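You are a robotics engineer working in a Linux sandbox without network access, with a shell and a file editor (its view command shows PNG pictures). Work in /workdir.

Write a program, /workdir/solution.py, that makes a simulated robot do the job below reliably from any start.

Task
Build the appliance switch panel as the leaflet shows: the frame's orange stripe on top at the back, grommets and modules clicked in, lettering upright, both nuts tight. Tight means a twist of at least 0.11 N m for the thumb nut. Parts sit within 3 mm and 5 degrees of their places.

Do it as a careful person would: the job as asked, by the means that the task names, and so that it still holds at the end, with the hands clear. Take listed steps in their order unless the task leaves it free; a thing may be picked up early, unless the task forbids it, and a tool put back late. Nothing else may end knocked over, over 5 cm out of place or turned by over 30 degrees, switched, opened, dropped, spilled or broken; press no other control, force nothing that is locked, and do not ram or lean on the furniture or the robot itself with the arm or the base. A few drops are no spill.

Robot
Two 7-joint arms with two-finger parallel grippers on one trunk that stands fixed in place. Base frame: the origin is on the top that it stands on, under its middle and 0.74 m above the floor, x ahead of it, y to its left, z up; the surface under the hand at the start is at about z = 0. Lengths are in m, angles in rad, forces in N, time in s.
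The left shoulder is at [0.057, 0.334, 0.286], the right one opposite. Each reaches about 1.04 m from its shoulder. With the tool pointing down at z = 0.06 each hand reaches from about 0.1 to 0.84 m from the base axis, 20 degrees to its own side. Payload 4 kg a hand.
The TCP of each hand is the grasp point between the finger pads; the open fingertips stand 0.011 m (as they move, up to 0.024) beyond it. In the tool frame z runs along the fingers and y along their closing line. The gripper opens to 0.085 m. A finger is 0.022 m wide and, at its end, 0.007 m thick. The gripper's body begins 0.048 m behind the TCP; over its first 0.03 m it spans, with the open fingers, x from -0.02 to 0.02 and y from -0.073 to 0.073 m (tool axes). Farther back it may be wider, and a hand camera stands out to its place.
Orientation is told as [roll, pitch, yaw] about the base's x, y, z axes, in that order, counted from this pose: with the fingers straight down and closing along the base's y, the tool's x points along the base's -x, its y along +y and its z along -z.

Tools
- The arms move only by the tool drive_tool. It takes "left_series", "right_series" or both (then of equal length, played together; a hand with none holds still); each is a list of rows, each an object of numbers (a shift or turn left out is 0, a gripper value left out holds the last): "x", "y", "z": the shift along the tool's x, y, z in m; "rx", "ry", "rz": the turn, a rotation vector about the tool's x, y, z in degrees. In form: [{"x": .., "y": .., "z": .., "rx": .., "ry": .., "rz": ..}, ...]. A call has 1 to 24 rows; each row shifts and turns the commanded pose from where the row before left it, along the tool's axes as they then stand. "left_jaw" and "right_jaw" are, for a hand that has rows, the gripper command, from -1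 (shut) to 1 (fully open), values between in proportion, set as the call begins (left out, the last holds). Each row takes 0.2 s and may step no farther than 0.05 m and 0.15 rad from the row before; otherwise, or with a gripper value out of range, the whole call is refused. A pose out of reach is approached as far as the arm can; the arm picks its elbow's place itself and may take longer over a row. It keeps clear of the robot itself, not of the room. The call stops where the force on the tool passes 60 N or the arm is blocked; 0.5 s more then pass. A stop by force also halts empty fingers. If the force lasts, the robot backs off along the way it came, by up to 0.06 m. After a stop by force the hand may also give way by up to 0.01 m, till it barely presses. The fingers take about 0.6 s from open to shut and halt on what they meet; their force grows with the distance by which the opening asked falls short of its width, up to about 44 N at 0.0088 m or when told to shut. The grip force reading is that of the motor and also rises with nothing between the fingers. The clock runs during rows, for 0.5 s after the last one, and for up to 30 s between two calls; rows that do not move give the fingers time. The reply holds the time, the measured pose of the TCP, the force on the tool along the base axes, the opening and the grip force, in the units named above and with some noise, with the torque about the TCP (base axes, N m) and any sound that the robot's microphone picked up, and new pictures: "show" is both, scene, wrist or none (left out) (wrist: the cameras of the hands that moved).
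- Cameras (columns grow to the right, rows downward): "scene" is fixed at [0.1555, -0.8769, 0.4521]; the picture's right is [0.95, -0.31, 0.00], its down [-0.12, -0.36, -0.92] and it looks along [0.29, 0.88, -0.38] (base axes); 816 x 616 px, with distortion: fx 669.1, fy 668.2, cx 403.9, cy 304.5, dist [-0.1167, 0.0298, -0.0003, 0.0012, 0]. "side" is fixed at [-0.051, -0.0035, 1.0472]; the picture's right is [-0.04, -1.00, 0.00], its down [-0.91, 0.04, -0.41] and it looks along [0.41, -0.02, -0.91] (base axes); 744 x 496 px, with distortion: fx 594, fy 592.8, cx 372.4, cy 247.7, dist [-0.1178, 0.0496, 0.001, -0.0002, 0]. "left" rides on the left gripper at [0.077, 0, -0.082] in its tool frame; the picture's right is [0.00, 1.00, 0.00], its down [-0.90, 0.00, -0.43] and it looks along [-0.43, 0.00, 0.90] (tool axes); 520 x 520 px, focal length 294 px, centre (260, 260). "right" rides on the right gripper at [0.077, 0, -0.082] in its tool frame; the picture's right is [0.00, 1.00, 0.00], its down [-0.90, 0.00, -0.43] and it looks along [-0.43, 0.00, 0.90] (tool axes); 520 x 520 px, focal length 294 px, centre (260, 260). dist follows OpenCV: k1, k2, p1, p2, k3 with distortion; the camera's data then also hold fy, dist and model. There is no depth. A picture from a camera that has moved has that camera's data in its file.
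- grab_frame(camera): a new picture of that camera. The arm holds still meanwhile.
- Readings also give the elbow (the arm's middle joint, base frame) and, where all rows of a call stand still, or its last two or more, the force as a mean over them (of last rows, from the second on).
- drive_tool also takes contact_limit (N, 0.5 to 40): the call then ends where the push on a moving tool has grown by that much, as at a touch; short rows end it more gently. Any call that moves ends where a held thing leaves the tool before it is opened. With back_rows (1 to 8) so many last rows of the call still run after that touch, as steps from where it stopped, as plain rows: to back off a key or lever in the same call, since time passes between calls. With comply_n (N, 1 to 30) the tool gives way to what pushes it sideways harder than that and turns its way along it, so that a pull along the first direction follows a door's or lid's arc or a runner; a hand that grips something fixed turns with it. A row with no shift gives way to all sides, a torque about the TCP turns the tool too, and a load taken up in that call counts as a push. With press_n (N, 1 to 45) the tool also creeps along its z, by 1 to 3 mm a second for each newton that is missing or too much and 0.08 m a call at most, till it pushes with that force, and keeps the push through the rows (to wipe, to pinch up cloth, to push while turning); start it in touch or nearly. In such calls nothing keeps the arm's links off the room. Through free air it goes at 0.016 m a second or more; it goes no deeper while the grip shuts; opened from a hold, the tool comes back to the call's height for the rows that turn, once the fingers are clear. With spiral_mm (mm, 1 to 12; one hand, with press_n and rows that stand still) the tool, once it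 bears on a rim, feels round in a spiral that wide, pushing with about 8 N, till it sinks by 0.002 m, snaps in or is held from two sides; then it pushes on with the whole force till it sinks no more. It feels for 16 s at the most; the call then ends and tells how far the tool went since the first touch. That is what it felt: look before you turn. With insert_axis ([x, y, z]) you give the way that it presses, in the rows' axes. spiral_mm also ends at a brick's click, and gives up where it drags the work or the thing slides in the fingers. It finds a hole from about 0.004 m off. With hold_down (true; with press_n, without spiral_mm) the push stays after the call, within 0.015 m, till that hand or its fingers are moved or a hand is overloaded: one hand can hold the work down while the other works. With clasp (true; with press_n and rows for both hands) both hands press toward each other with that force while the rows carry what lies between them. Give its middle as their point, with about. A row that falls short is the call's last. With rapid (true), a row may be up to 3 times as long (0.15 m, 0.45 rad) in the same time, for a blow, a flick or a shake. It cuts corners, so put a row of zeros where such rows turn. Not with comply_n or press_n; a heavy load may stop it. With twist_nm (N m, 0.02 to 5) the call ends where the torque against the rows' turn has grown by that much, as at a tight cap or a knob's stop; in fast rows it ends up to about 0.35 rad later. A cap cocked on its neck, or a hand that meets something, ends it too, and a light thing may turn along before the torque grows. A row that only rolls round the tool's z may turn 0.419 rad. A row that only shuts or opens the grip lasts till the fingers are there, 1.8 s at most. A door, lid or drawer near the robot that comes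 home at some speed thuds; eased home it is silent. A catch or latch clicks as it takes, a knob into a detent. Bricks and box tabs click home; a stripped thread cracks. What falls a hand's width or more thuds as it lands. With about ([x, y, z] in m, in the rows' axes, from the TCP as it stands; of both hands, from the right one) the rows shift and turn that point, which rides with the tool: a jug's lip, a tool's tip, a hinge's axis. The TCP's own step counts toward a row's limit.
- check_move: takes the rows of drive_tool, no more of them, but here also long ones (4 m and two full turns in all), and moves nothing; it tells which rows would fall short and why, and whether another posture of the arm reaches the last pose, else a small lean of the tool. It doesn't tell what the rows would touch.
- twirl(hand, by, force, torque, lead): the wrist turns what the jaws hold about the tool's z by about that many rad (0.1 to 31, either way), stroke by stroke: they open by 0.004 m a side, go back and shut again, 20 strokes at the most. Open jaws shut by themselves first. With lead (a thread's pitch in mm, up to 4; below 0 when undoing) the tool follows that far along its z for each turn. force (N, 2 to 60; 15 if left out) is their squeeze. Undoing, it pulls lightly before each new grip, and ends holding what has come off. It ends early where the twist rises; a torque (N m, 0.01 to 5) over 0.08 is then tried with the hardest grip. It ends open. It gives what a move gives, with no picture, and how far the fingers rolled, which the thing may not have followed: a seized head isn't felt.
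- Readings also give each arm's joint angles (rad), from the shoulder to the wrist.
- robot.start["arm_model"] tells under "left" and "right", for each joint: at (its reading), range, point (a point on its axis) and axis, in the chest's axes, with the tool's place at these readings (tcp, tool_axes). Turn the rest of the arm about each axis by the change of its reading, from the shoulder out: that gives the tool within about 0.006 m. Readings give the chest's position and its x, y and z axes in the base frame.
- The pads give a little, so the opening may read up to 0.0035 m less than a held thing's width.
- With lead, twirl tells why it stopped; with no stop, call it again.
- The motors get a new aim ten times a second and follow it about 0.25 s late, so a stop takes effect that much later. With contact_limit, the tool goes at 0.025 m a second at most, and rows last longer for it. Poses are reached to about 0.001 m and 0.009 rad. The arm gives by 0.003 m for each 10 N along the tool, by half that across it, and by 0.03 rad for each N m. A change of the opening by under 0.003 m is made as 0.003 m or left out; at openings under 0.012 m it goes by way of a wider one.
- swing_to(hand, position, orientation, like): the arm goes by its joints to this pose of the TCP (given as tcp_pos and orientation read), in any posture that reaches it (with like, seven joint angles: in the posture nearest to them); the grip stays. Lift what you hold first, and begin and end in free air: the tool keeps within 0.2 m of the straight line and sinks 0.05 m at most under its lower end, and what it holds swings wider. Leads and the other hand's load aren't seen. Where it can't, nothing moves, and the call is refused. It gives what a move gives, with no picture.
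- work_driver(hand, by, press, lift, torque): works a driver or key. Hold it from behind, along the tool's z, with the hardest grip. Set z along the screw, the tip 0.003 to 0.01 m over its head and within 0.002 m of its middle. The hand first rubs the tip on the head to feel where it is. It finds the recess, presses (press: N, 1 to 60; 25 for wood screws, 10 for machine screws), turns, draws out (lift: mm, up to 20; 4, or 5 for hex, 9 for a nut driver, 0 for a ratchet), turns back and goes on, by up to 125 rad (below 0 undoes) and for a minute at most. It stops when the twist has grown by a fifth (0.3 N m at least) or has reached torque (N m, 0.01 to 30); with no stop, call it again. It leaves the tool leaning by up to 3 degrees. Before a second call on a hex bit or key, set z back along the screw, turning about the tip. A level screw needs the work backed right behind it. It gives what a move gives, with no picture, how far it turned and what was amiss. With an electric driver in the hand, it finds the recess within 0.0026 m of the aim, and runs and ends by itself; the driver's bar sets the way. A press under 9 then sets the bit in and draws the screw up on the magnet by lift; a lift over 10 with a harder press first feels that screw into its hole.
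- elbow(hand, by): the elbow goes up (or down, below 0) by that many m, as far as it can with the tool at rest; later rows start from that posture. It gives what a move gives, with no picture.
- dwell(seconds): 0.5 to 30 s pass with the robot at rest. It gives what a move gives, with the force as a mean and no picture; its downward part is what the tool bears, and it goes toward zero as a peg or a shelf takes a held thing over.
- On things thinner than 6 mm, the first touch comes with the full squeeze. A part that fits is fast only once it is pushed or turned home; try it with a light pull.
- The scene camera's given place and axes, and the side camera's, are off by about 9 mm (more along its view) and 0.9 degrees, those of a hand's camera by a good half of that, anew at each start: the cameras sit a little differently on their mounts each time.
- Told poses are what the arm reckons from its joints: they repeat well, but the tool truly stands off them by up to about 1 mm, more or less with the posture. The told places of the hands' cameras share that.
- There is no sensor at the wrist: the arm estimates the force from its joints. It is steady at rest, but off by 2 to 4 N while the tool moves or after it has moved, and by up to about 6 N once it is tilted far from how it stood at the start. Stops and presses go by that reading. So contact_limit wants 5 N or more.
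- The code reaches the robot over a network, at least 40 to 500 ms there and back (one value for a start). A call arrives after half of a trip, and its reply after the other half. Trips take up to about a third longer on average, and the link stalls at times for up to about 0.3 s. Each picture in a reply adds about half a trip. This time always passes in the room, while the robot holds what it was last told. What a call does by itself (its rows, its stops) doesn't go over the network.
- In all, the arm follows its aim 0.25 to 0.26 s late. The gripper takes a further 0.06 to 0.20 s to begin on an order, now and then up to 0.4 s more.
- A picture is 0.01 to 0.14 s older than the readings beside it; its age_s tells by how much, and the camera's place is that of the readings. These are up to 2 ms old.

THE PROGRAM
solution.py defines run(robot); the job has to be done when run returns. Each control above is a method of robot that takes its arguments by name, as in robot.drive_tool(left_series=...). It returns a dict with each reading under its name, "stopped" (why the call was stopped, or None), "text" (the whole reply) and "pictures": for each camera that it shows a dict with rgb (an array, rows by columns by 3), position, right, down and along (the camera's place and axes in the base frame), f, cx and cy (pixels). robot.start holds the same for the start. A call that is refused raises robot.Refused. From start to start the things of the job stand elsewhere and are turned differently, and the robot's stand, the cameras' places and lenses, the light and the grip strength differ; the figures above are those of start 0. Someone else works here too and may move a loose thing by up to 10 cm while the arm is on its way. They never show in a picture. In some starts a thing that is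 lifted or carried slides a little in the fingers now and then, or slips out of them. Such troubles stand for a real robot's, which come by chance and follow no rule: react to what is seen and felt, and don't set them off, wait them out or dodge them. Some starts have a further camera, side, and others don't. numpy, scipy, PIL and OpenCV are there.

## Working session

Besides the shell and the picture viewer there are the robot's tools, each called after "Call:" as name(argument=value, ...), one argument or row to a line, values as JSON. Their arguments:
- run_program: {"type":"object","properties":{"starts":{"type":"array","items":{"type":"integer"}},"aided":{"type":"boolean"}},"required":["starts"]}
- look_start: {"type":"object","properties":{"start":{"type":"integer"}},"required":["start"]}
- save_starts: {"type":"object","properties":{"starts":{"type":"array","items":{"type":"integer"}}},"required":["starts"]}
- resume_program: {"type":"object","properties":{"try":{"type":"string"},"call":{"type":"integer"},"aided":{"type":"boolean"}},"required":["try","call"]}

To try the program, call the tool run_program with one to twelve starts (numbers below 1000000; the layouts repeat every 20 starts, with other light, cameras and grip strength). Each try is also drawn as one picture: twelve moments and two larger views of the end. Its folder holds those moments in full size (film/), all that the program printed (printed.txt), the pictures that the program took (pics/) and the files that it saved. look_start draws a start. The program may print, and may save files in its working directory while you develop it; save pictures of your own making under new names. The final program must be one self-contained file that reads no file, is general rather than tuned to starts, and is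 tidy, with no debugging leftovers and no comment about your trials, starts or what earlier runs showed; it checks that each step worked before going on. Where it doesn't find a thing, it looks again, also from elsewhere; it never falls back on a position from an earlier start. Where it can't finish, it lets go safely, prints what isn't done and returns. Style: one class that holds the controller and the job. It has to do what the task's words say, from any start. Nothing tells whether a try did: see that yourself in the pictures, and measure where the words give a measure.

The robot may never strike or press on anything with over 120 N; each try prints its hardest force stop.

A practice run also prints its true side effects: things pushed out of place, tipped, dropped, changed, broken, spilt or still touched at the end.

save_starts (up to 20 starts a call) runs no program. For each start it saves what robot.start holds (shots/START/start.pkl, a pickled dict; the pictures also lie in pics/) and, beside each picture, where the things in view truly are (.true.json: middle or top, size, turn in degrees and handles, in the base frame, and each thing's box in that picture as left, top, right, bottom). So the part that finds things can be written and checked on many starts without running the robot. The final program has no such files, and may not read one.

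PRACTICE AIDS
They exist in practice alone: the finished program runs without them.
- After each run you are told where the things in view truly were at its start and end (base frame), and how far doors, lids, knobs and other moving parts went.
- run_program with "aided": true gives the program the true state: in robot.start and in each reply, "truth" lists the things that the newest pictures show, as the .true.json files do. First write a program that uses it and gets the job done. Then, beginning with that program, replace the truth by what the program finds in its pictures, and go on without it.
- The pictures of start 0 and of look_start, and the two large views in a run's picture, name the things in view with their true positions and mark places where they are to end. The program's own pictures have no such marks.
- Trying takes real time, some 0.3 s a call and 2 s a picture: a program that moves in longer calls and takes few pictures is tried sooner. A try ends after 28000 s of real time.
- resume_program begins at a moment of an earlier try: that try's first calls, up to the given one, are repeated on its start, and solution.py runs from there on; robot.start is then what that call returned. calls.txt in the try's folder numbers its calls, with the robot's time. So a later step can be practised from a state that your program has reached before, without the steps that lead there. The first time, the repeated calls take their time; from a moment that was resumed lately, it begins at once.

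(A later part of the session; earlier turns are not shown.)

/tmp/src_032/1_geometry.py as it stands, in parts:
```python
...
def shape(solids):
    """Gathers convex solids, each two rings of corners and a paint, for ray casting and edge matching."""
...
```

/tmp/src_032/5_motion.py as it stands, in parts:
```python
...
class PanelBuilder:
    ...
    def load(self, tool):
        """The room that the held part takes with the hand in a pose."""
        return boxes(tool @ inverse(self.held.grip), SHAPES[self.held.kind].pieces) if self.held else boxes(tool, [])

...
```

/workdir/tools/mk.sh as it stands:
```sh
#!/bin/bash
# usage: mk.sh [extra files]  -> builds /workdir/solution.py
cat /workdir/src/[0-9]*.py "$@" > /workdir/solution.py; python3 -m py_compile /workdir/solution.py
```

View /workdir/view/a.png

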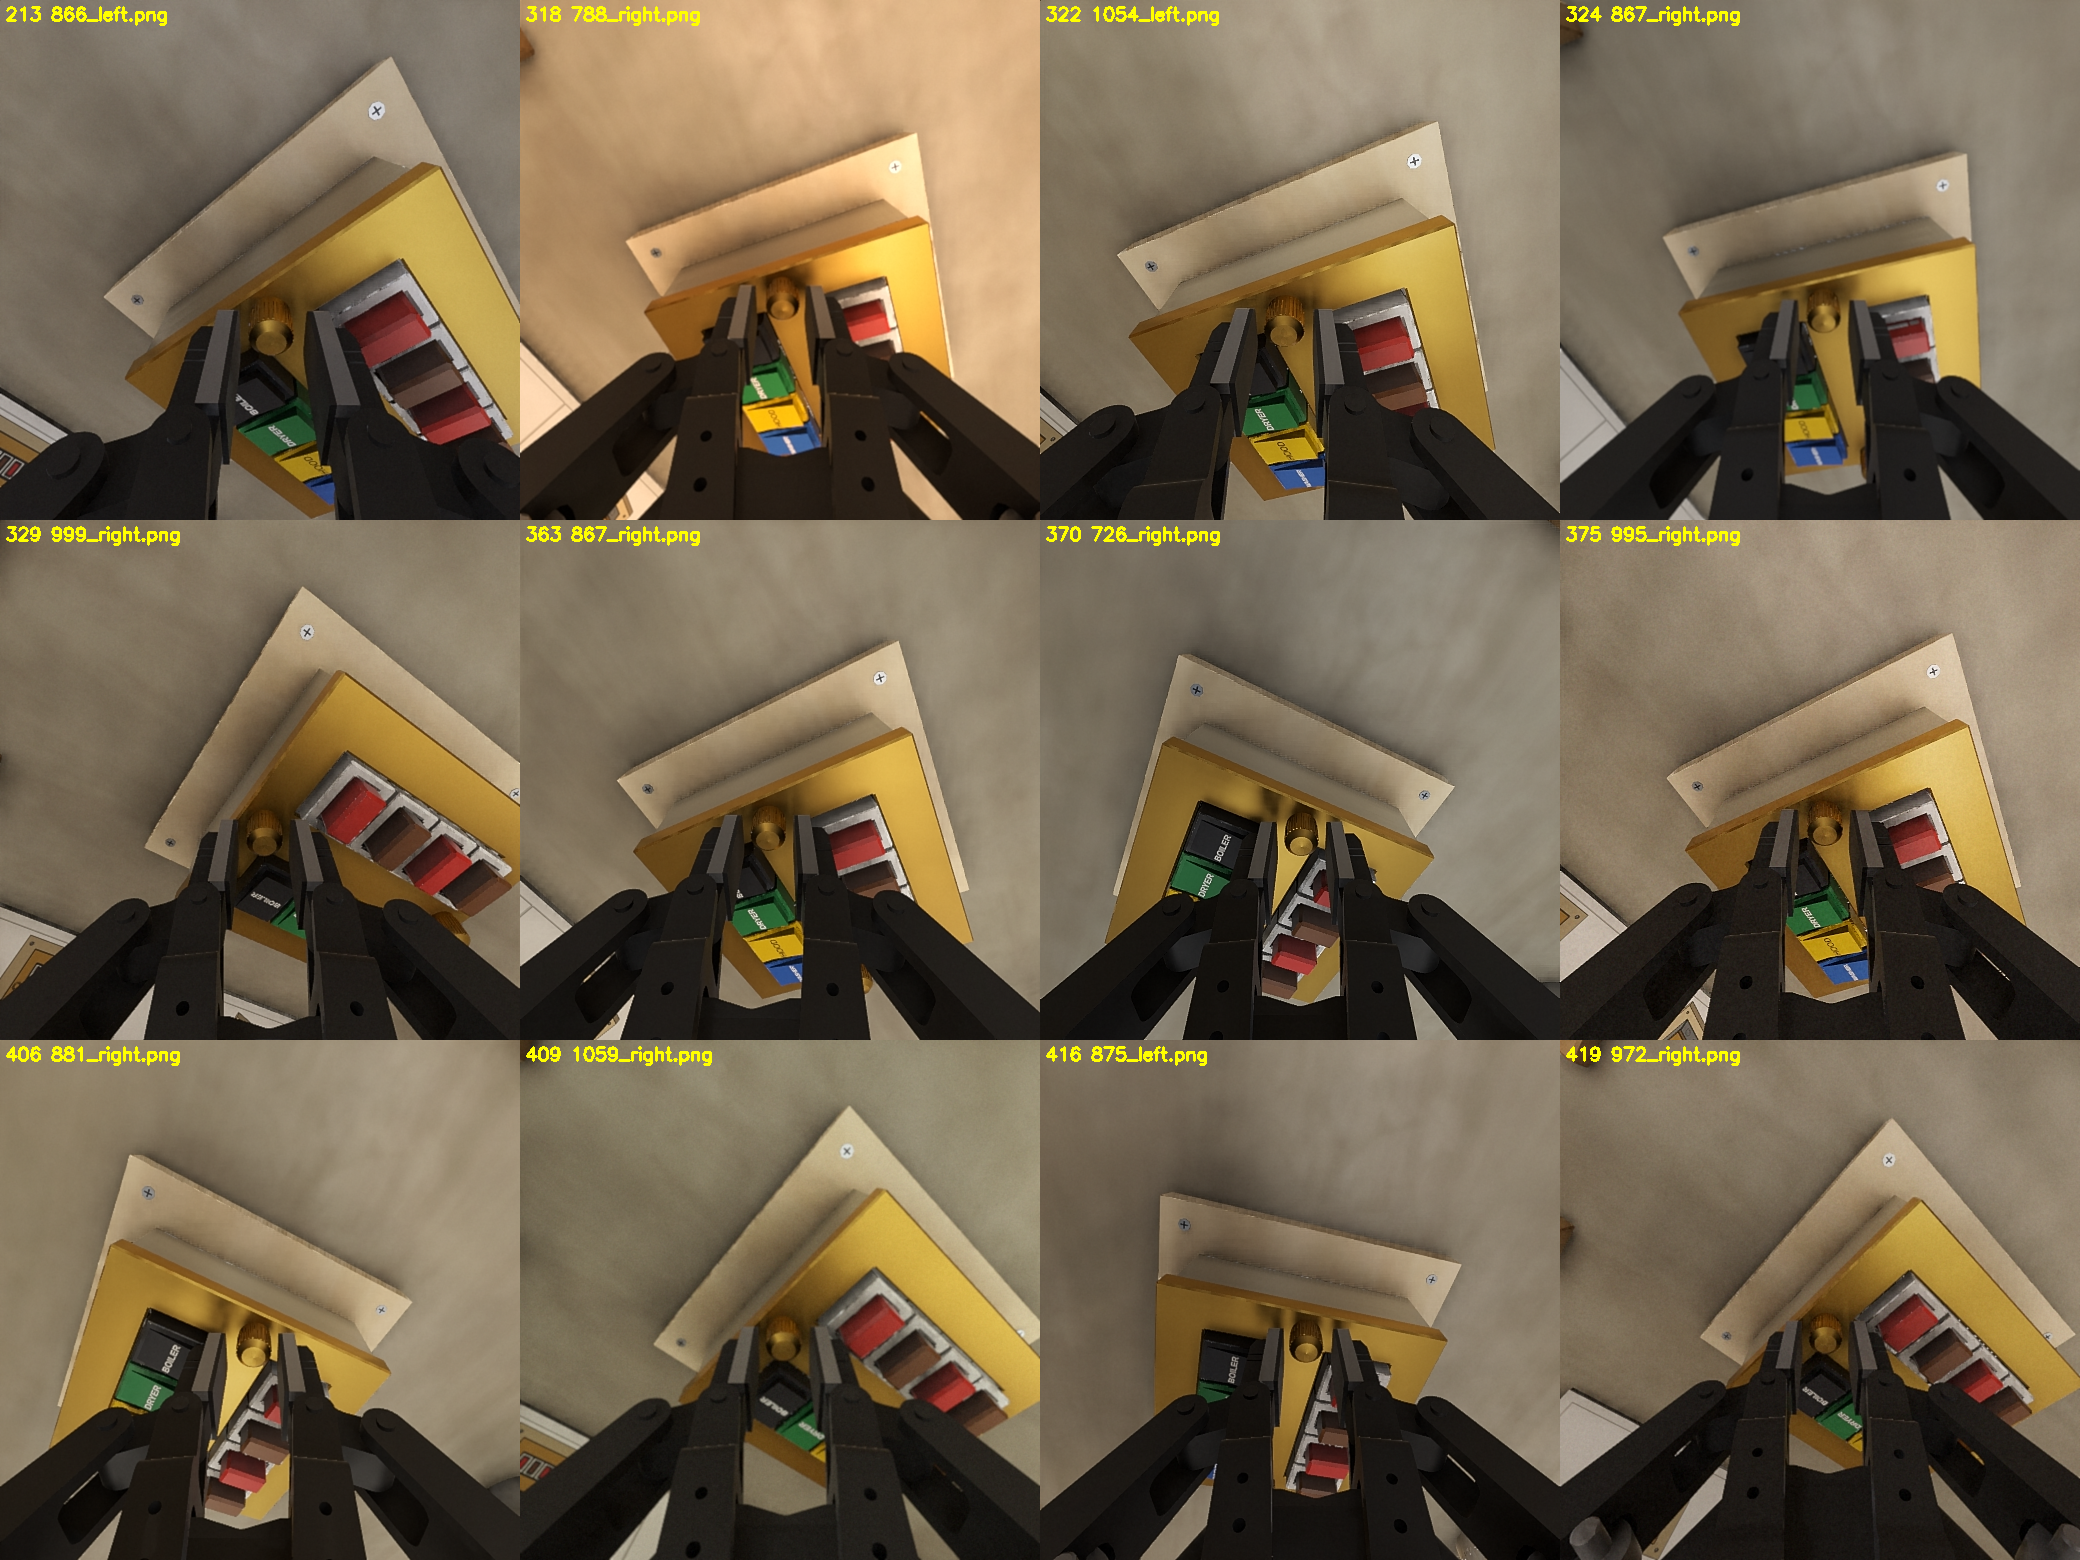

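```bash
cd /workdir; ls -la view | head -40; sed -n 1,120p src/4_hand.py
```

```text
total 14860
drwxr-xr-x  2 agent agent    4096 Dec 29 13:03 .
drwxr-xr-x 10 agent agent    4096 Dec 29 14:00 ..
-rw-r--r--  1 agent agent 4121309 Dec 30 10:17 a.png
-rw-r--r--  1 agent agent 2909040 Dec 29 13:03 b.png
-rw-r--r--  1 agent agent 4136492 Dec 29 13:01 side0.png
-rw-r--r--  1 agent agent 4033467 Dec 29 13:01 side10.png


# ---------------------------------------------------------------- arms and hands

HANDS = ('left', 'right')
DOWN = np.diag([1.0, -1, -1])
UPPER_ARM, FOREARM, WRIST_BACK = 420, 314, 310
LINK_RADII = 52, 45
NEAREST, FARTHEST = 256, 716
WIDEST = 85
STILL = {'x': 0.0}
MAST = np.vstack([boxes(pose(), [(-47, 47, -47, 47, 0, 55), (-125, 45, -28, 28, 55, 115)]),
                  boxes(pose((-10, 0, 100), turn(-0.24 * Y)), [(-20, 20, -20, 20, 0, 700)])])


def hand_axes(heading, lean=0):
    """A hand that points down with its camera toward a heading, then leans toward the camera's side."""
    return turn(heading * Z) @ turn(lean * Y) @ DOWN


def split_axes(axes):
    """A hand's axes as a tilt (a rotation vector) and a heading."""
    tilt = swing(-Z, axes[:, 2])
    return tilt, bearing(turn(-tilt) @ axes[:, 0])


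def finger_length(gap):
    """How far the fingertips stand beyond the TCP at an opening."""
    return np.sqrt(57.5 ** 2 - (gap / 2 - 5.6) ** 2) - 33


def hand_boxes(where, gap):
    """The room that a hand takes: fingers, linkage, body, camera and wrist."""
    tip, half = finger_length(gap), gap / 2
    spans = []
    for side in (-1, 1):
        spans += [(-11, 11, side * half, side * (half + 7.5), tip - 38, tip),
                  (-8, 8, side * (half + 7), side * (half + 14), tip - 42, tip - 6),
                  (-16, 16, side * half, side * (half + 33), tip - 62, tip - 38)]
    return boxes(where, spans + [(-20, 20, -77, 77, -95, -48), (-42, 42, -42, 42, -330, -98),
                                 (-57, -36, -20, 20, -121, -84), (40, 99, -16, 16, -125, -84),
                                 (30, 83, -52, 52, -175, -138)])


def link_boxes(shoulder, elbow, wrist):
    """The room that the upper arm and the forearm take."""
    return np.vstack([boxes(pose(start, turn(swing(Z, unit(end - start)))),
                            [(-half, half, -half, half, 0, np.linalg.norm(end - start) + half)])
                      for start, end, half in zip((shoulder, elbow), (elbow, wrist), LINK_RADII)])


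def steps_along(start, path):
    """Poses, each within one row of the last, that lead from a pose through others."""
    steps = []
    for goal in path:
        vector = turn_vector(start[:3, :3].T @ goal[:3, :3])
        way = goal[:3, 3] - start[:3, 3]
        count = int(max(np.ceil(np.linalg.norm(way) / 45), np.ceil(np.linalg.norm(vector) / 0.14), 1))
        steps += [pose(start[:3, 3] + way * share, start[:3, :3] @ turn(vector * share))
                  for share in np.arange(1, count + 1) / count]
        start = goal
    return steps


def rows_along(start, steps):
    changes = [inverse(one) @ other for one, other in zip([start] + steps, steps)]
    values = [np.r_[change[:3, 3] / 1000, np.degrees(turn_vector(change[:3, :3]))].tolist() for change in changes]
    return [dict(zip(('x', 'y', 'z', 'rx', 'ry', 'rz'), row)) for row in values]


def arm_of(start, hand):
    """An arm's joints in the base frame, as they stand at the start."""
    model = start['arm_model'][hand]
    chest = pose(1000 * np.array(start['chest position']), np.transpose(start['chest axes']))
    points = moved(chest, 1000 * np.array(model['point']))
    tool = pose(1000 * np.array(model['tcp']), Rotation.from_matrix(np.transpose(model['tool_axes'])).as_matrix())
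    arm = Record(angles=np.array(model['at']), limits=np.transpose(model['range']), points=points, tool=chest @ tool,
                 axes=np.array([unit(chest[:3, :3] @ axis) for axis in model['axis']]),
                 shoulder=np.r_[points[0, :2], points[1, 2]], side=np.sign(points[0, 1]))
    # With all angles at zero the arm points straight up, and each joint turns about y or z, one way or the other.
    arm.senses = np.sign((Y + Z) @ stance(arm, np.zeros(7)).jacobian[3:])
    return arm


def stance(arm, angles):
    """An arm at some joint angles: its tool's pose, its joints' places, its Jacobian and its room to the limits."""
    chain, points, axes = np.eye(4), [], []
    for point, axis, change in zip(arm.points, arm.axes, angles - arm.angles):
        points.append(moved(chain, point))
        axes.append(chain[:3, :3] @ axis)
        spin = turn(axis * change)
        chain = chain @ pose(point - spin @ point, spin)
    tool, points, axes = chain @ arm.tool, np.array(points), np.array(axes)
    return Record(angles=angles, tool=tool, joints=points[1::2],
                  jacobian=np.c_[np.cross(axes, tool[:3, 3] - points) / 1000, axes].T,
                  spare=min((angles - arm.limits[0]).min(), (arm.limits[1] - angles).min()))


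def tracked(arm, now, goal):
    """The stance after the least motion of the joints that brings the tool to a pose nearby, as the robot does it."""
    for share in (0.5, 1, 1):
        error = np.r_[(goal - now.tool)[:3, 3] / 1000, turn_vector(goal[:3, :3] @ now.tool[:3, :3].T)]
        step = now.jacobian.T @ np.linalg.solve(now.jacobian @ now.jacobian.T + 1e-5 * np.eye(6), error)
        now = stance(arm, now.angles + share * step)
    return now


def posture(arm, where):
    """An arm with its elbow up and its hand in a pose: its joints, their reach, and the wrist's bend and roll."""
    wrist = where[:3, 3] - WRIST_BACK * where[:3, 2]
    reach = np.linalg.norm(wrist - arm.shoulder)
    ahead = (wrist - arm.shoulder) / reach
    along = min(max((UPPER_ARM ** 2 - FOREARM ** 2 + reach ** 2) / (2 * reach), -UPPER_ARM), UPPER_ARM)
    elbow = arm.shoulder + along * ahead + np.sqrt(UPPER_ARM ** 2 - along ** 2) * unit(Z - ahead * ahead[2])
    forearm = unit(wrist - elbow) @ where[:3, :3]
    return Record(joints=(arm.shoulder, elbow, wrist), reach=reach, bend=angle_between(forearm, Z),
                  roll=np.arctan2(-forearm[1], forearm[0]))


def plain_stance(arm, where):
```

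```bash
cd /workdir; python3 - <<'E'
import pickle, cv2, numpy as np
a=pickle.load(open('shots/305/start.pkl','rb'))['pictures']['left']['rgb']
a=cv2.resize(a[250:520,40:440][::-1,::-1],None,fx=3,fy=3,interpolation=cv2.INTER_CUBIC)
b=cv2.imread('runs/039_start370/film/11_1471s.png')[...,::-1]
b=cv2.resize(b,None,fx=a.shape[0]/b.shape[0],fy=a.shape[0]/b.shape[0])
cv2.imwrite('view/a.png',np.hstack([a,b[:a.shape[0]]])[...,::-1])
E
grep -n "STEPS" -A8 src/*.py | sed -n 1,16p
```

```text
src/4_hand.py:159:STEPS = ([('grommet', (x, 0, 15)) for x in (-HOLE_X, HOLE_X)] + [('frame', (0, 0, RIM_TOP))]
src/4_hand.py-160-         + [(kind, (x, ROW_Y, 44)) for kind, x in zip(ROCKERS, SLOT_XS)]
src/4_hand.py-161-         + [('fuse module', (x, -ROW_Y, 44)) for x in SLOT_XS]
src/4_hand.py-162-         + [(kind, (x, -ROW_Y, 60.5)) for kind, x in zip(CARRIERS * 2, SLOT_XS)]
src/4_hand.py-163-         + [('cover', (0, 0, COVER_TOP - 11))] + [('nut', (x, 0, COVER_TOP)) for x in (-STUD_X, STUD_X)])
src/4_hand.py-164-# The room that the box takes, about where the leaflet leans behind it, and the wall behind that, in the panel's axes.
src/4_hand.py-165-BOX_WALLS = [(-100, 100, -95, 95, 0, BOARD_TOP)] + [span for side in (-1, 1) for span in (
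src/4_hand.py-166-    (side * 67.8, side * 70, -70, 70, 0, RIM_TOP), (-70, 70, side * 67.8, side * 70, 0, RIM_TOP))]
src/4_hand.py-167-BOX_ROOM = BOX_WALLS + [span for side in (-1, 1) for span in (
--
src/7_map.py:48:        return sum(step[0] == kind for step in STEPS) - sum(part.kind == kind for part in known)
src/7_map.py-49-
src/7_map.py-50-    def hands_for(self, target):
src/7_map.py-51-        """Both hands, the one first that has a point at the handier distance."""
src/7_map.py-52-        return sorted(HANDS, key=lambda hand: abs(np.linalg.norm(target - self.arms[hand].shoulder) - 400))
src/7_map.py-53-
```

View /workdir/view/a.png

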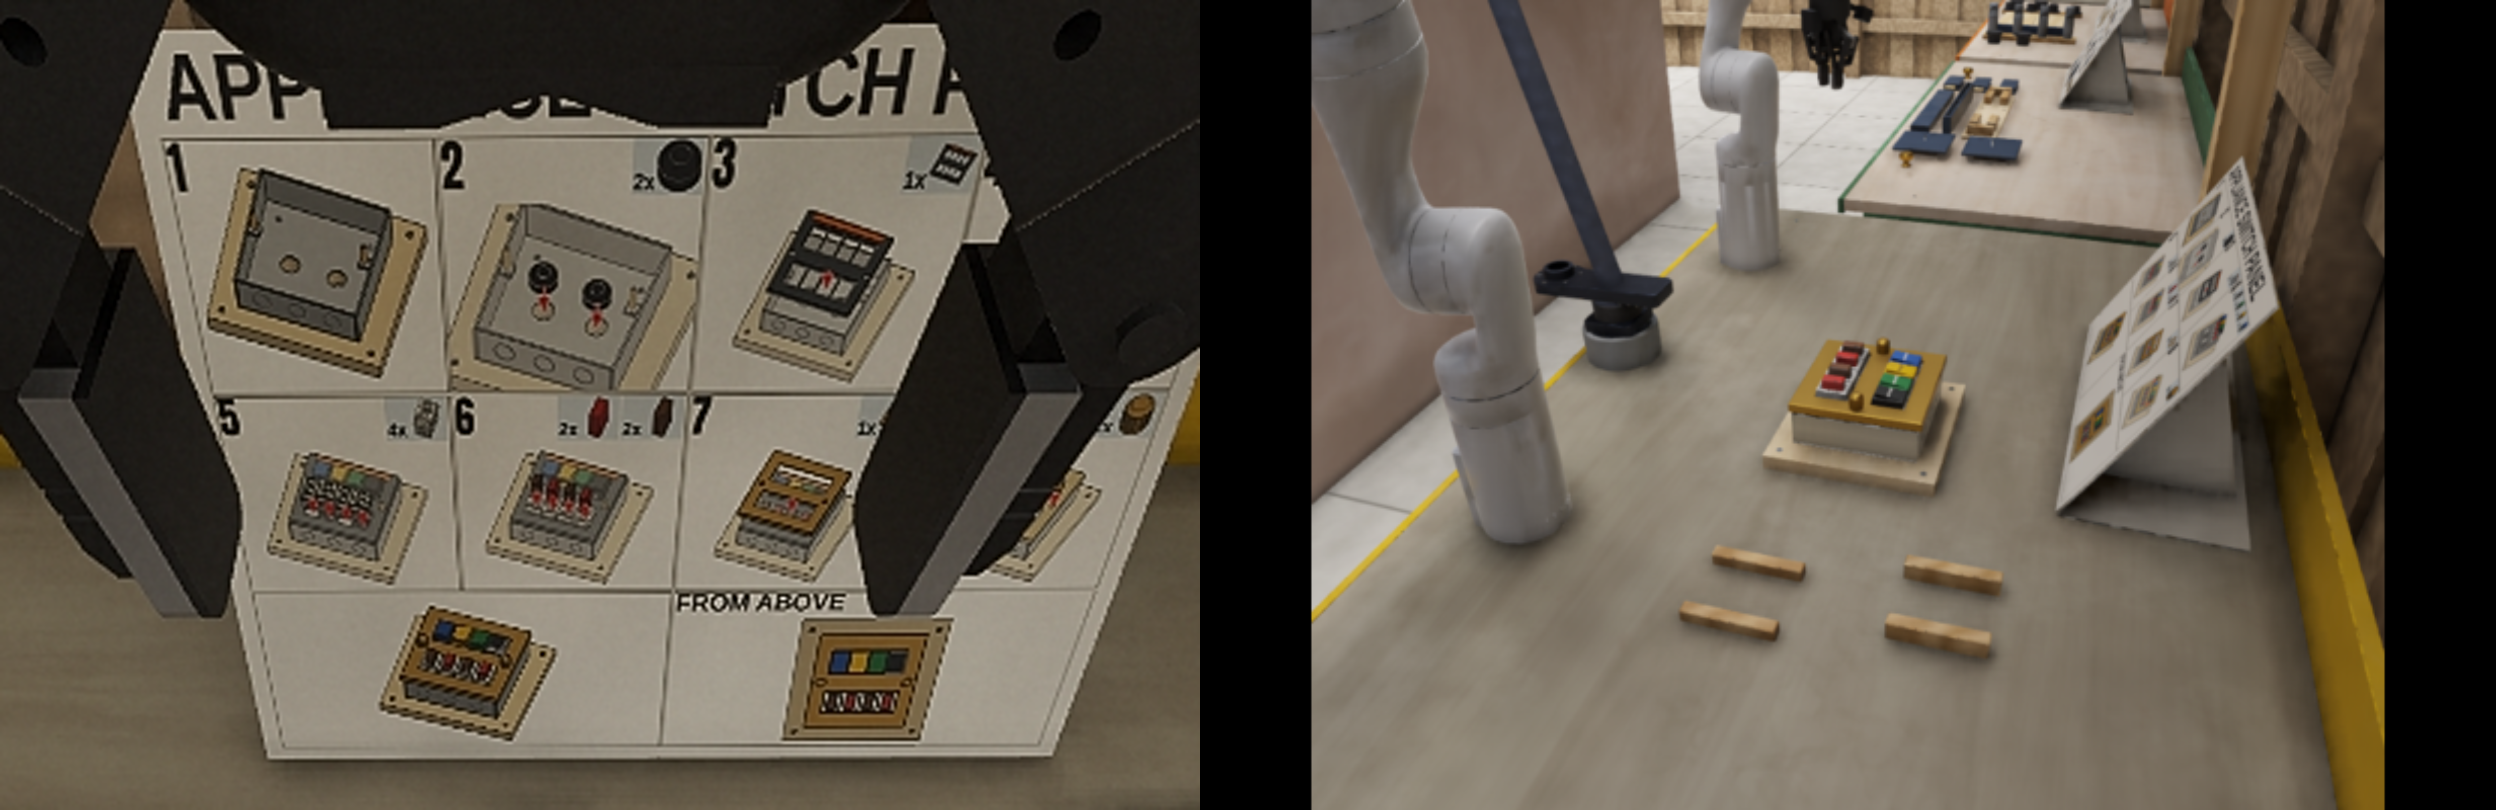

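```bash
cd /workdir; tools/mk.sh; wc -l solution.py; awk 'length>120' solution.py | wc -l; python3 - <<'E'
import ast,re,collections
src=open('solution.py').read(); t=ast.parse(src)
defs=[n.name for n in ast.walk(t) if isinstance(n,(ast.FunctionDef,ast.ClassDef))]
tops=[x.id for n in t.body if isinstance(n,ast.Assign) for tg in n.targets for x in ast.walk(tg) if isinstance(x,ast.Name)]
imps=[a.asname or a.name for n in t.body if isinstance(n,(ast.Import,ast.ImportFrom)) for a in n.names]
c=collections.Counter(re.findall(r'\w+',src))
print('unused',[d for d in defs+tops+imps if c[d]<2])
print('classes',[n.name for n in t.body if isinstance(n,ast.ClassDef)])
E
grep -nE "open\(|truth|pickle|imwrite|print\(" solution.py; grep -nE "^\s*#" solution.py | grep -v -- "----" | cut -c1-160; sed -n 1,30p solution.py
```

```text
2124 solution.py
0
unused ['__init__']
classes ['Setback', 'PanelBuilder']
311:def footprint(view, things, margin=0):
1263:        view.hidden = footprint(view, hand_boxes(tool, gap)[:7], 3 if hand in self.panel else 25)
1266:        covered = view.hidden | footprint(view, np.vstack([self.obstacles(), self.load(tool)]), 4)
1480:        taken = footprint(view, np.vstack([self.leaflet] + [self.room_of(part) for part in alike]))
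1591:        taken = footprint(view, np.vstack([self.obstacles(), self.load(view.tool)]), 1)
2088:                print(f'Trying again, since {setback}.')
2106:            print('The panel is built.')
2108:            print(f'Stopped, since {error}. Not fitted:', ', '.join(kind for kind, _ in STEPS[len(self.fitted):]))
229:    # The high end of the rocker, at -y, is the foot of its lettering.
424:# How each paint looks beside the bench: lightness and its spread, warmth, greenness,
425:# and the spread along and across its hue.
444:# The ways in which a thing can lie, as its direction that then points down.
454:# The height and the half sizes of the rectangles by which the large things are found.
462:# A round outline is easily seen where there is none, so it has to fit better than others.
675:    # Only the modules are about as likely to lie as to stand.
735:    # A face is lit by which way it looks and by how far it stands out.
826:    # With all angles at zero the arm points straight up, and each joint turns about y or z, one way or the other.
904:# The panel as the leaflet shows it, step by step: each part's kind and its seat in the panel's axes.
910:# The room that the box takes, about where the leaflet leans behind it, and the wall behind that, in the panel's axes.
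917:# Points of the bench to look at for parts, in the panel's axes, and the cells in which its free places are kept.
920:# The distance and the camera's headings for a first look over the bench, and for a second.
922:# The views of a thing from all round, each as the camera's heading, the hand's lean and the distance.
926:# The grips in which a part is fitted: the fingertips' place on it, the hand's heading and the width between the pads.
937:# The grips in which a part is stood up or shifted: its widths along x, y and z, and the height of its waist.
940:# The height of a part's bottom at which it meets the rim of its seat, and the force that drives it home.
944:# The height of the fingertips while they turn a nut, just clear of the modules, and the twist that it gets, in N m.
974:                # Pads that stop short of a round part's middle squeeze it out.
1245:            # Fingers that still bear on something are caught on it.
1485:        # A nut does not stand out from the cover by its colour.
1573:            # A faint outline will do for a part that is seen from close by where it was expected.
1831:        # The outline of a grommet is too round to tell a tilt by.
2011:            # Fingers that ride up over the nut's cap have to take it lower down.
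"""Builds the appliance switch panel with two arms and their hand cameras.

Lengths are in mm and poses are 4 x 4 matrices, in the base frame unless said otherwise.
Panel axes: x to the right, y to the back (toward the leaflet), z up from the bench.
"""
from contextlib import suppress
from itertools import cycle, product
from types import SimpleNamespace as Record

import cv2
import numpy as np
from scipy.ndimage import gaussian_filter1d
from scipy.optimize import least_squares
from scipy.spatial.transform import Rotation

X, Y, Z = np.eye(3)
QUARTER = np.pi / 2
HALF_TURN = np.diag([-1.0, -1, 1, 1])


# ---------------------------------------------------------------- geometry

def turn(vector):
    """The rotation matrix of a rotation vector."""
    return cv2.Rodrigues(np.asarray(vector, float))[0]


def turn_vector(matrix):
    return Rotation.from_matrix(matrix).as_rotvec()
```

```bash
cd /workdir; cat src/7_map.py
```

```text
    # ------------------------------------------------------------ the map of the bench

    def survey(self):
        """Finds the box, calibrates both cameras on it and finds the parts."""
        panel = self.find_box()
        standing, views = self.fixtures, []
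        self.furnish(standing, panel, panel @ SLOPE, 130, 25)
        for hand in HANDS[::-1]:
            some = self.calibrate(hand, panel) or self.calibrate(hand, panel)
            if not some:
                raise RuntimeError(f'the {hand} camera could not be matched with the box')
            views += some
        self.furnish(standing, self.panel['left'], *self.find_leaflet(views))
        for view in views:
            self.observe(view)
        self.search(lambda: not any(map(self.missing, KEY_PAINT)))

    def furnish(self, standing, panel, leaflet, beside, before):
        """Puts the box, the wall and the leaflet on the map, the latter with margins beside and before it."""
        half = LEAFLET_WIDTH / 2 + beside
        self.fixtures, self.wall = np.vstack([standing, boxes(panel, BOX_ROOM)]), boxes(panel, WALL)
        self.leaflet = boxes(leaflet, [(-half, half, -before, 150, 0, 330)])

    def find_leaflet(self, views):
        """The leaflet's pose, by its colours and then by its edges, and the margins that it wants."""
        model, slope, xs = SHAPES['leaflet'], self.panel['left'] @ SLOPE, np.arange(-360, 361, 2.0)
        points = moved(slope, np.stack(np.meshgrid(xs, 0, np.arange(6, 90, 4.0), indexing='ij'), 3)[:, 0])
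        paper = np.zeros(len(xs))
        for view in views:
            pixels, depth = project(view, points)
            printed = np.maximum(likeness(view, WHITE), likeness(view, BRASS)) - likeness(view, BENCH)
            paper += (pick_from(printed * ~view.hidden, pixels) * (depth > 1)).sum(1)
        span = LEAFLET_WIDTH // 2 + 1
        middle = xs[np.convolve(paper, np.ones(span), 'valid').argmax() + span // 2]
        fits = []
        for x, y in product((-20, 0, 20), (-30, -15, 0, 15)):
            start = self.panel['left'] @ pose((middle + x, y, 0)) @ SLOPE
            where = align(views, model, start, np.diag([0.002, 0.002, 0.05, 10, 10, 0.2]), (12, 8, 5, 3, 2, 1))
            shown = [len(visible_edges(view, model, where).points) + 0.1 for view in views]
            fits.append((np.average([edge_support(view, model, where) for view in views], weights=shown), where))
        support, where = max(fits, key=lambda fit: fit[0])
        return (where, 6, 3) if support > 0.35 else (slope @ pose(middle * X), 25, 25)

    def missing(self, kind):
        """How many parts of a kind are neither fitted, nor held, nor on the map."""
        known = self.parts + self.fitted + [self.held] * bool(self.held)
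        return sum(step[0] == kind for step in STEPS) - sum(part.kind == kind for part in known)

    def hands_for(self, target):
        """Both hands, the one first that has a point at the handier distance."""
        return sorted(HANDS, key=lambda hand: abs(np.linalg.norm(target - self.arms[hand].shoulder) - 400))

    def sweep(self, found, targets, distance, headings):
        """Looks at points of the bench until a condition is met, and tells whether it is."""
        for target in targets:
            for hand in self.hands_for(target):
                if found():
                    return True
                view = self.look(hand, target, distance, bearing(self.panel[hand][:3, 0]) + np.array(headings))
                if view:
                    self.observe(view)
                    break
        return found()

    def lookouts(self):
        return list(moved(self.panel['left'], np.array(LOOKOUTS)))

    def search(self, found):
        """Looks over the bench, then once more from other sides, until a condition is met."""
        return any(self.sweep(found, self.lookouts(), *sweep) for sweep in SWEEPS)

    def recover(self, kind, spot):
        """Looks for a part that is not on the map: where it last was, all over the bench, and on other things."""
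        def found():
            return self.missing(kind) <= 0

        centre = self.panel['left'][:3, 3]
        plates = [centre] + [part.where[:3, 3] * (1, 1, 0) for part in self.parts if part.kind in OUTLINES]
        for sweep in SWEEPS:
            mistaken = [part.where[:3, 3] * (1, 1, 0) for part in self.parts
                        if part.kind in look_alikes(kind) and self.missing(part.kind) < 0]
            if (self.sweep(found, mistaken, 200, sweep[1])
                    or np.linalg.norm(spot - centre) > 130 and self.sweep(found, [spot], *sweep)
                    or self.hunt(kind, spot) or self.sweep(found, [spot] + self.lookouts(), *sweep)
                    or any(self.hunt(kind, at) for at in plates if np.linalg.norm(spot - at) > 100)):
                return
        raise RuntimeError(f'the {kind} was not found')

    def hunt(self, kind, spot):
        """Looks from all round for a part that may lie on other things and at any slant. Tells whether it is found."""
        tours = (self.look_round(hand, spot + 50 * Z, 45) for hand in self.hands_for(spot))
        views = next((views for views in tours if len(views) > 2), [])
        if not views:
            return False
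        best = self.locate(views, kind, spot)
        if best.score > 0.46:
            part = self.new_part(best.found[0], perched=True)
            for view, found in zip(best.views, best.found):
                found.where = part.where
                self.identify(view, part, found)
        return self.missing(kind) <= 0

    def locate(self, views, kind, spot):
        """The pose of a stray part that explains several views best."""
        ranked = []
        for where in self.hunches(views, kind, spot):
            ranked.append(self.triangulate(views, kind, where))
            if ranked[-1].score > 0.66:
                break
        ranked.sort(key=lambda one: -one.score)
        best = ranked[0]
        for start in ranked[:4] if kind not in OUTLINES else []:
            if start.score > max(0.3, best.score - 0.15):
                turned = (tumbled(kind, start.found[0].where, axis * k * np.pi / 4)
                          for axis in (X, Y, Z) for k in range(1, 8))
                best = best_of([best] + [self.triangulate(views, kind, where) for where in turned])
        return best

    def perches(self, view, kind):
        """Points on top of other things at which a view may show a part."""
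        room, size = self.obstacles(), SHAPES[kind].radius
        tops = room[:, 0, 2] + half_heights(room)
        alike = [part for part in self.parts + self.fitted if KEY_PAINT[part.kind] == KEY_PAINT[kind]]
        taken = footprint(view, np.vstack([self.leaflet] + [self.room_of(part) for part in alike]))
        for level in np.unique(np.rint(np.r_[0, tops[tops < 95]] / 6) * 6):
            for at in seeds(view, kind, level, taken)[:3]:
                if level == 0 or distances(at[None], room[np.abs(tops - level) <= 3]).min() < size:
                    yield at
        # A nut does not stand out from the cover by its colour.
        for cover in [part for part in alike if part.kind == 'cover' and view.camera[2, 2] < -0.93]:
            for x, y in product(np.linspace(-62, 62, 7), repeat=2):
                yield moved(cover.where, np.array([x, y, SHAPES['cover'].span[2, 1]]))

    def hunches(self, views, kind, spot):
        """Yields the poses that a stray part may have: in a seat of its kind, or near a spot on top of something."""
        yield from (lifted(seat, height) for seat in self.open_seats(kind) for height in (0, 5))
        if kind in OUTLINES:
            yield from (where for height in (70, 20, 45, 90) for where in slanted_guesses(views, kind, spot, height))
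            return
        yield from (tumbled(kind, lifted(seat, 10), 0.7 * X) for seat in self.open_seats(kind))
        tried = []
        for view in views:
            near = [at for at in self.perches(view, kind) if np.linalg.norm((at - spot)[:2]) < 170]
            for at, rests in product(near, (RESTS[family(kind)], SLANTS)):
                for guess in guesses(view, kind, at, rests)[:5]:
                    for where in guess, align([view], SHAPES[kind], guess, ASKEW, (5, 3, 2, 1.5)):
                        if self.is_free(kind, where) and not any(within(where, other, 4, 0.2) for other in tried):
                            tried.append(where)
                            yield where

    def open_seats(self, kind):
        """The poses that a part has in the seats of its sort that are still open, either way round."""
        seats = [self.panel['left'] @ pose(at) for one, at in STEPS[len(self.fitted):] if one in look_alikes(kind)]
        return [seat @ spin for seat in seats for spin in (np.eye(4), HALF_TURN)]

    def is_free(self, kind, where):
        """Whether no known thing is where a part would be in a pose."""
        middle = pose(SHAPES[kind].middle)
        if kind in OUTLINES or any(within(where @ middle, seat @ middle, 14, 1) for seat in self.open_seats(kind)):
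            return True
        known = [boxes(part.where, SHAPES[part.kind].pieces) for part in self.parts + self.fitted]
        battens = [boxes(lifted(part.where, -BATTEN_TOP), SHAPES[part.kind].span)
                   for part in self.parts if part.kind in OUTLINES]
        walls = boxes(self.panel['left'], BOX_WALLS)
        return clearance(core_of(kind, where), np.vstack([walls] + known + battens)) > 0

    def triangulate(self, views, kind, where):
        """A part fitted freely to several views at once, and how well it explains them."""
        views = [self.unblocked(view, kind, where) for view in views]
        where = align(views, SHAPES[kind], where, ASKEW, (6, 4, 3, 2, 1.5, 1, 1))
        found = [appraise(view, kind, where) for view in views]
        shown, edges, match = np.transpose([(one.shown, one.edges, one.match) for one in found])
        score = shown @ (edges + 0.5 * np.minimum(match - 0.7, 0)) / max(shown.sum(), 1.5)
        return Record(views=views, found=found, score=score * self.is_free(kind, where))

    def forget(self, part):
        self.parts = [other for other in self.parts if other is not part]

    def lose(self, part, where):
        """Notes that a part has to be looked for, beginning at a pose."""
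        self.forget(part)
        self.held, self.lost = None, Record(kind=part.kind, spot=where[:3, 3] * (1, 1, 0))

    def observe(self, view, but=None):
        """Brings the map up to date with a view."""
        for part in [part for part in self.parts if part is not but]:
            self.review(view, part)
        for kind in KEY_PAINT:
            if any(self.missing(other) > 0 for other in look_alikes(kind)):
                self.discover(view, kind)
        pixels, depth = project(view, BENCH_GRID)
        self.free |= (pick_from(likeness(view, BENCH) * ~view.hidden, pixels) > 0.6) & (depth > 1) & (depth < 450)

    def unblocked(self, view, kind, where, but=None):
        """A view that is aware of all the things in front of a part."""
        return behind(view, np.vstack([self.obstacles(but), self.load(view.tool)]), SHAPES[kind], where)

    def review(self, view, part, closely=False):
        """Checks a part of the map against a view, and tells whether it was seen."""
        model = SHAPES[part.kind]
        middle = moved(part.where, model.middle)
        pixel, depth = project(view, middle)
        if not 60 < depth < 430 or np.abs(pixel - view.centre).max() > view.centre[0]:
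            return False
        view = self.unblocked(view, part.kind, part.where, part)
        expected = appraise(view, part.kind, part.where)
        if expected.shown < (0.35 if part.kind in OUTLINES or part.perched and closely else 0.6):
            return False
        found = refit(view, part.kind, part.where)
        if part.perched:
            found.sound = found.edges > 0.42 and found.match > 0.35
        elif not found.sound or closely and part.kind not in OUTLINES:
            at = middle * (1, 1, 0) + resting_level(part.kind) * Z
            others = [other for other in candidates(view, part.kind, at) if other.score > found.score + 0.03
                      and np.linalg.norm(other.middle - middle) < 0.8 * model.radius + 8 and other.shown > 0.5]
            found = best_of([found] + others)
            # A faint outline will do for a part that is seen from close by where it was expected.
            if closely and within(found.where, part.where, 5, 0.2):
                found.sound |= found.match > 0.65 and found.merit > 0.3
        if not found.sound:
            part.doubts += (expected.shown > 0.8) * (2 if found.match < 0.4 and found.edges < 0.5 else 0.5)
            if part.doubts > 1:
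                self.forget(part)
            return False
        shifted = apart(found.where, part.where)[0] > 5 and found.shown > 0.85
        if found.depth < part.depth * 1.1 or closely or shifted:
            part.sense *= agreement(part.kind, found.where, part.where)
            part.where, part.depth = found.where, found.depth
        part.doubts = 0
        self.identify(view, part, found)
        return True

    def discover(self, view, kind):
        """Adds the parts of a kind that a view shows and the map lacks."""
        taken = footprint(view, np.vstack([self.obstacles(), self.load(view.tool)]), 1)
        for at in seeds(view, kind, resting_level(kind), taken)[:2 if kind in OUTLINES else 6]:
            if project(view, at)[1] > 430 or np.linalg.norm(at - self.panel[view.hand][:3, 3]) > 620:
                continue
            clear = self.unblocked(view, kind, pose(at))
            found = best_of(candidates(clear, kind, at))
            if found and found.sound and found.shown > (0.7 if kind in OUTLINES else 0.8):
                clear_cut = kind not in ROUND or found.merit > ROUND_MERIT
                if clear_cut and clearance(core_of(kind, found.where), self.obstacles()) > 0:
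                    self.identify(clear, self.new_part(found), found)

    def new_part(self, found, perched=False):
        self.parts.append(Record(kind=found.kind, where=found.where, depth=found.depth, perched=perched, doubts=0,
                                 sense=0, votes=dict.fromkeys(look_alikes(found.kind), 0) | {found.kind: 0.01}))
        return self.parts[-1]

    def identify(self, view, part, found):
        """Adds what a view says about a part's colour and about which way round it is."""
        weight = (150 / found.depth) ** 2
        if len(found.head) > 30:
            for kind in part.votes:
                like = pick_from(likeness(view, KEY_PAINT[kind]), found.head).mean()
                shiny = kind == 'fuse module' and dark_headed(view, found.where)
                part.votes['black rocker' if shiny else kind] += like * weight * min(len(found.head) / 400, 1)
            part.kind = max(part.votes, key=part.votes.get)
        weight *= agreement(part.kind, found.where, part.where)
        if part.kind in HANDED:
            same, other = (appraise(view, part.kind, where).score for where in (found.where, found.where @ HALF_TURN))
            part.sense += (same - other) * weight
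        elif part.kind == 'grommet' and part is not self.held and abs(found.where[2, 2]) > 0.5:
            part.sense += (shading_lead(view, part.kind, found.where) + 0.03 * found.where[2, 2]) * weight
        if part.sense < 0:
            part.where, part.sense = twin(part.kind, part.where), -part.sense
```

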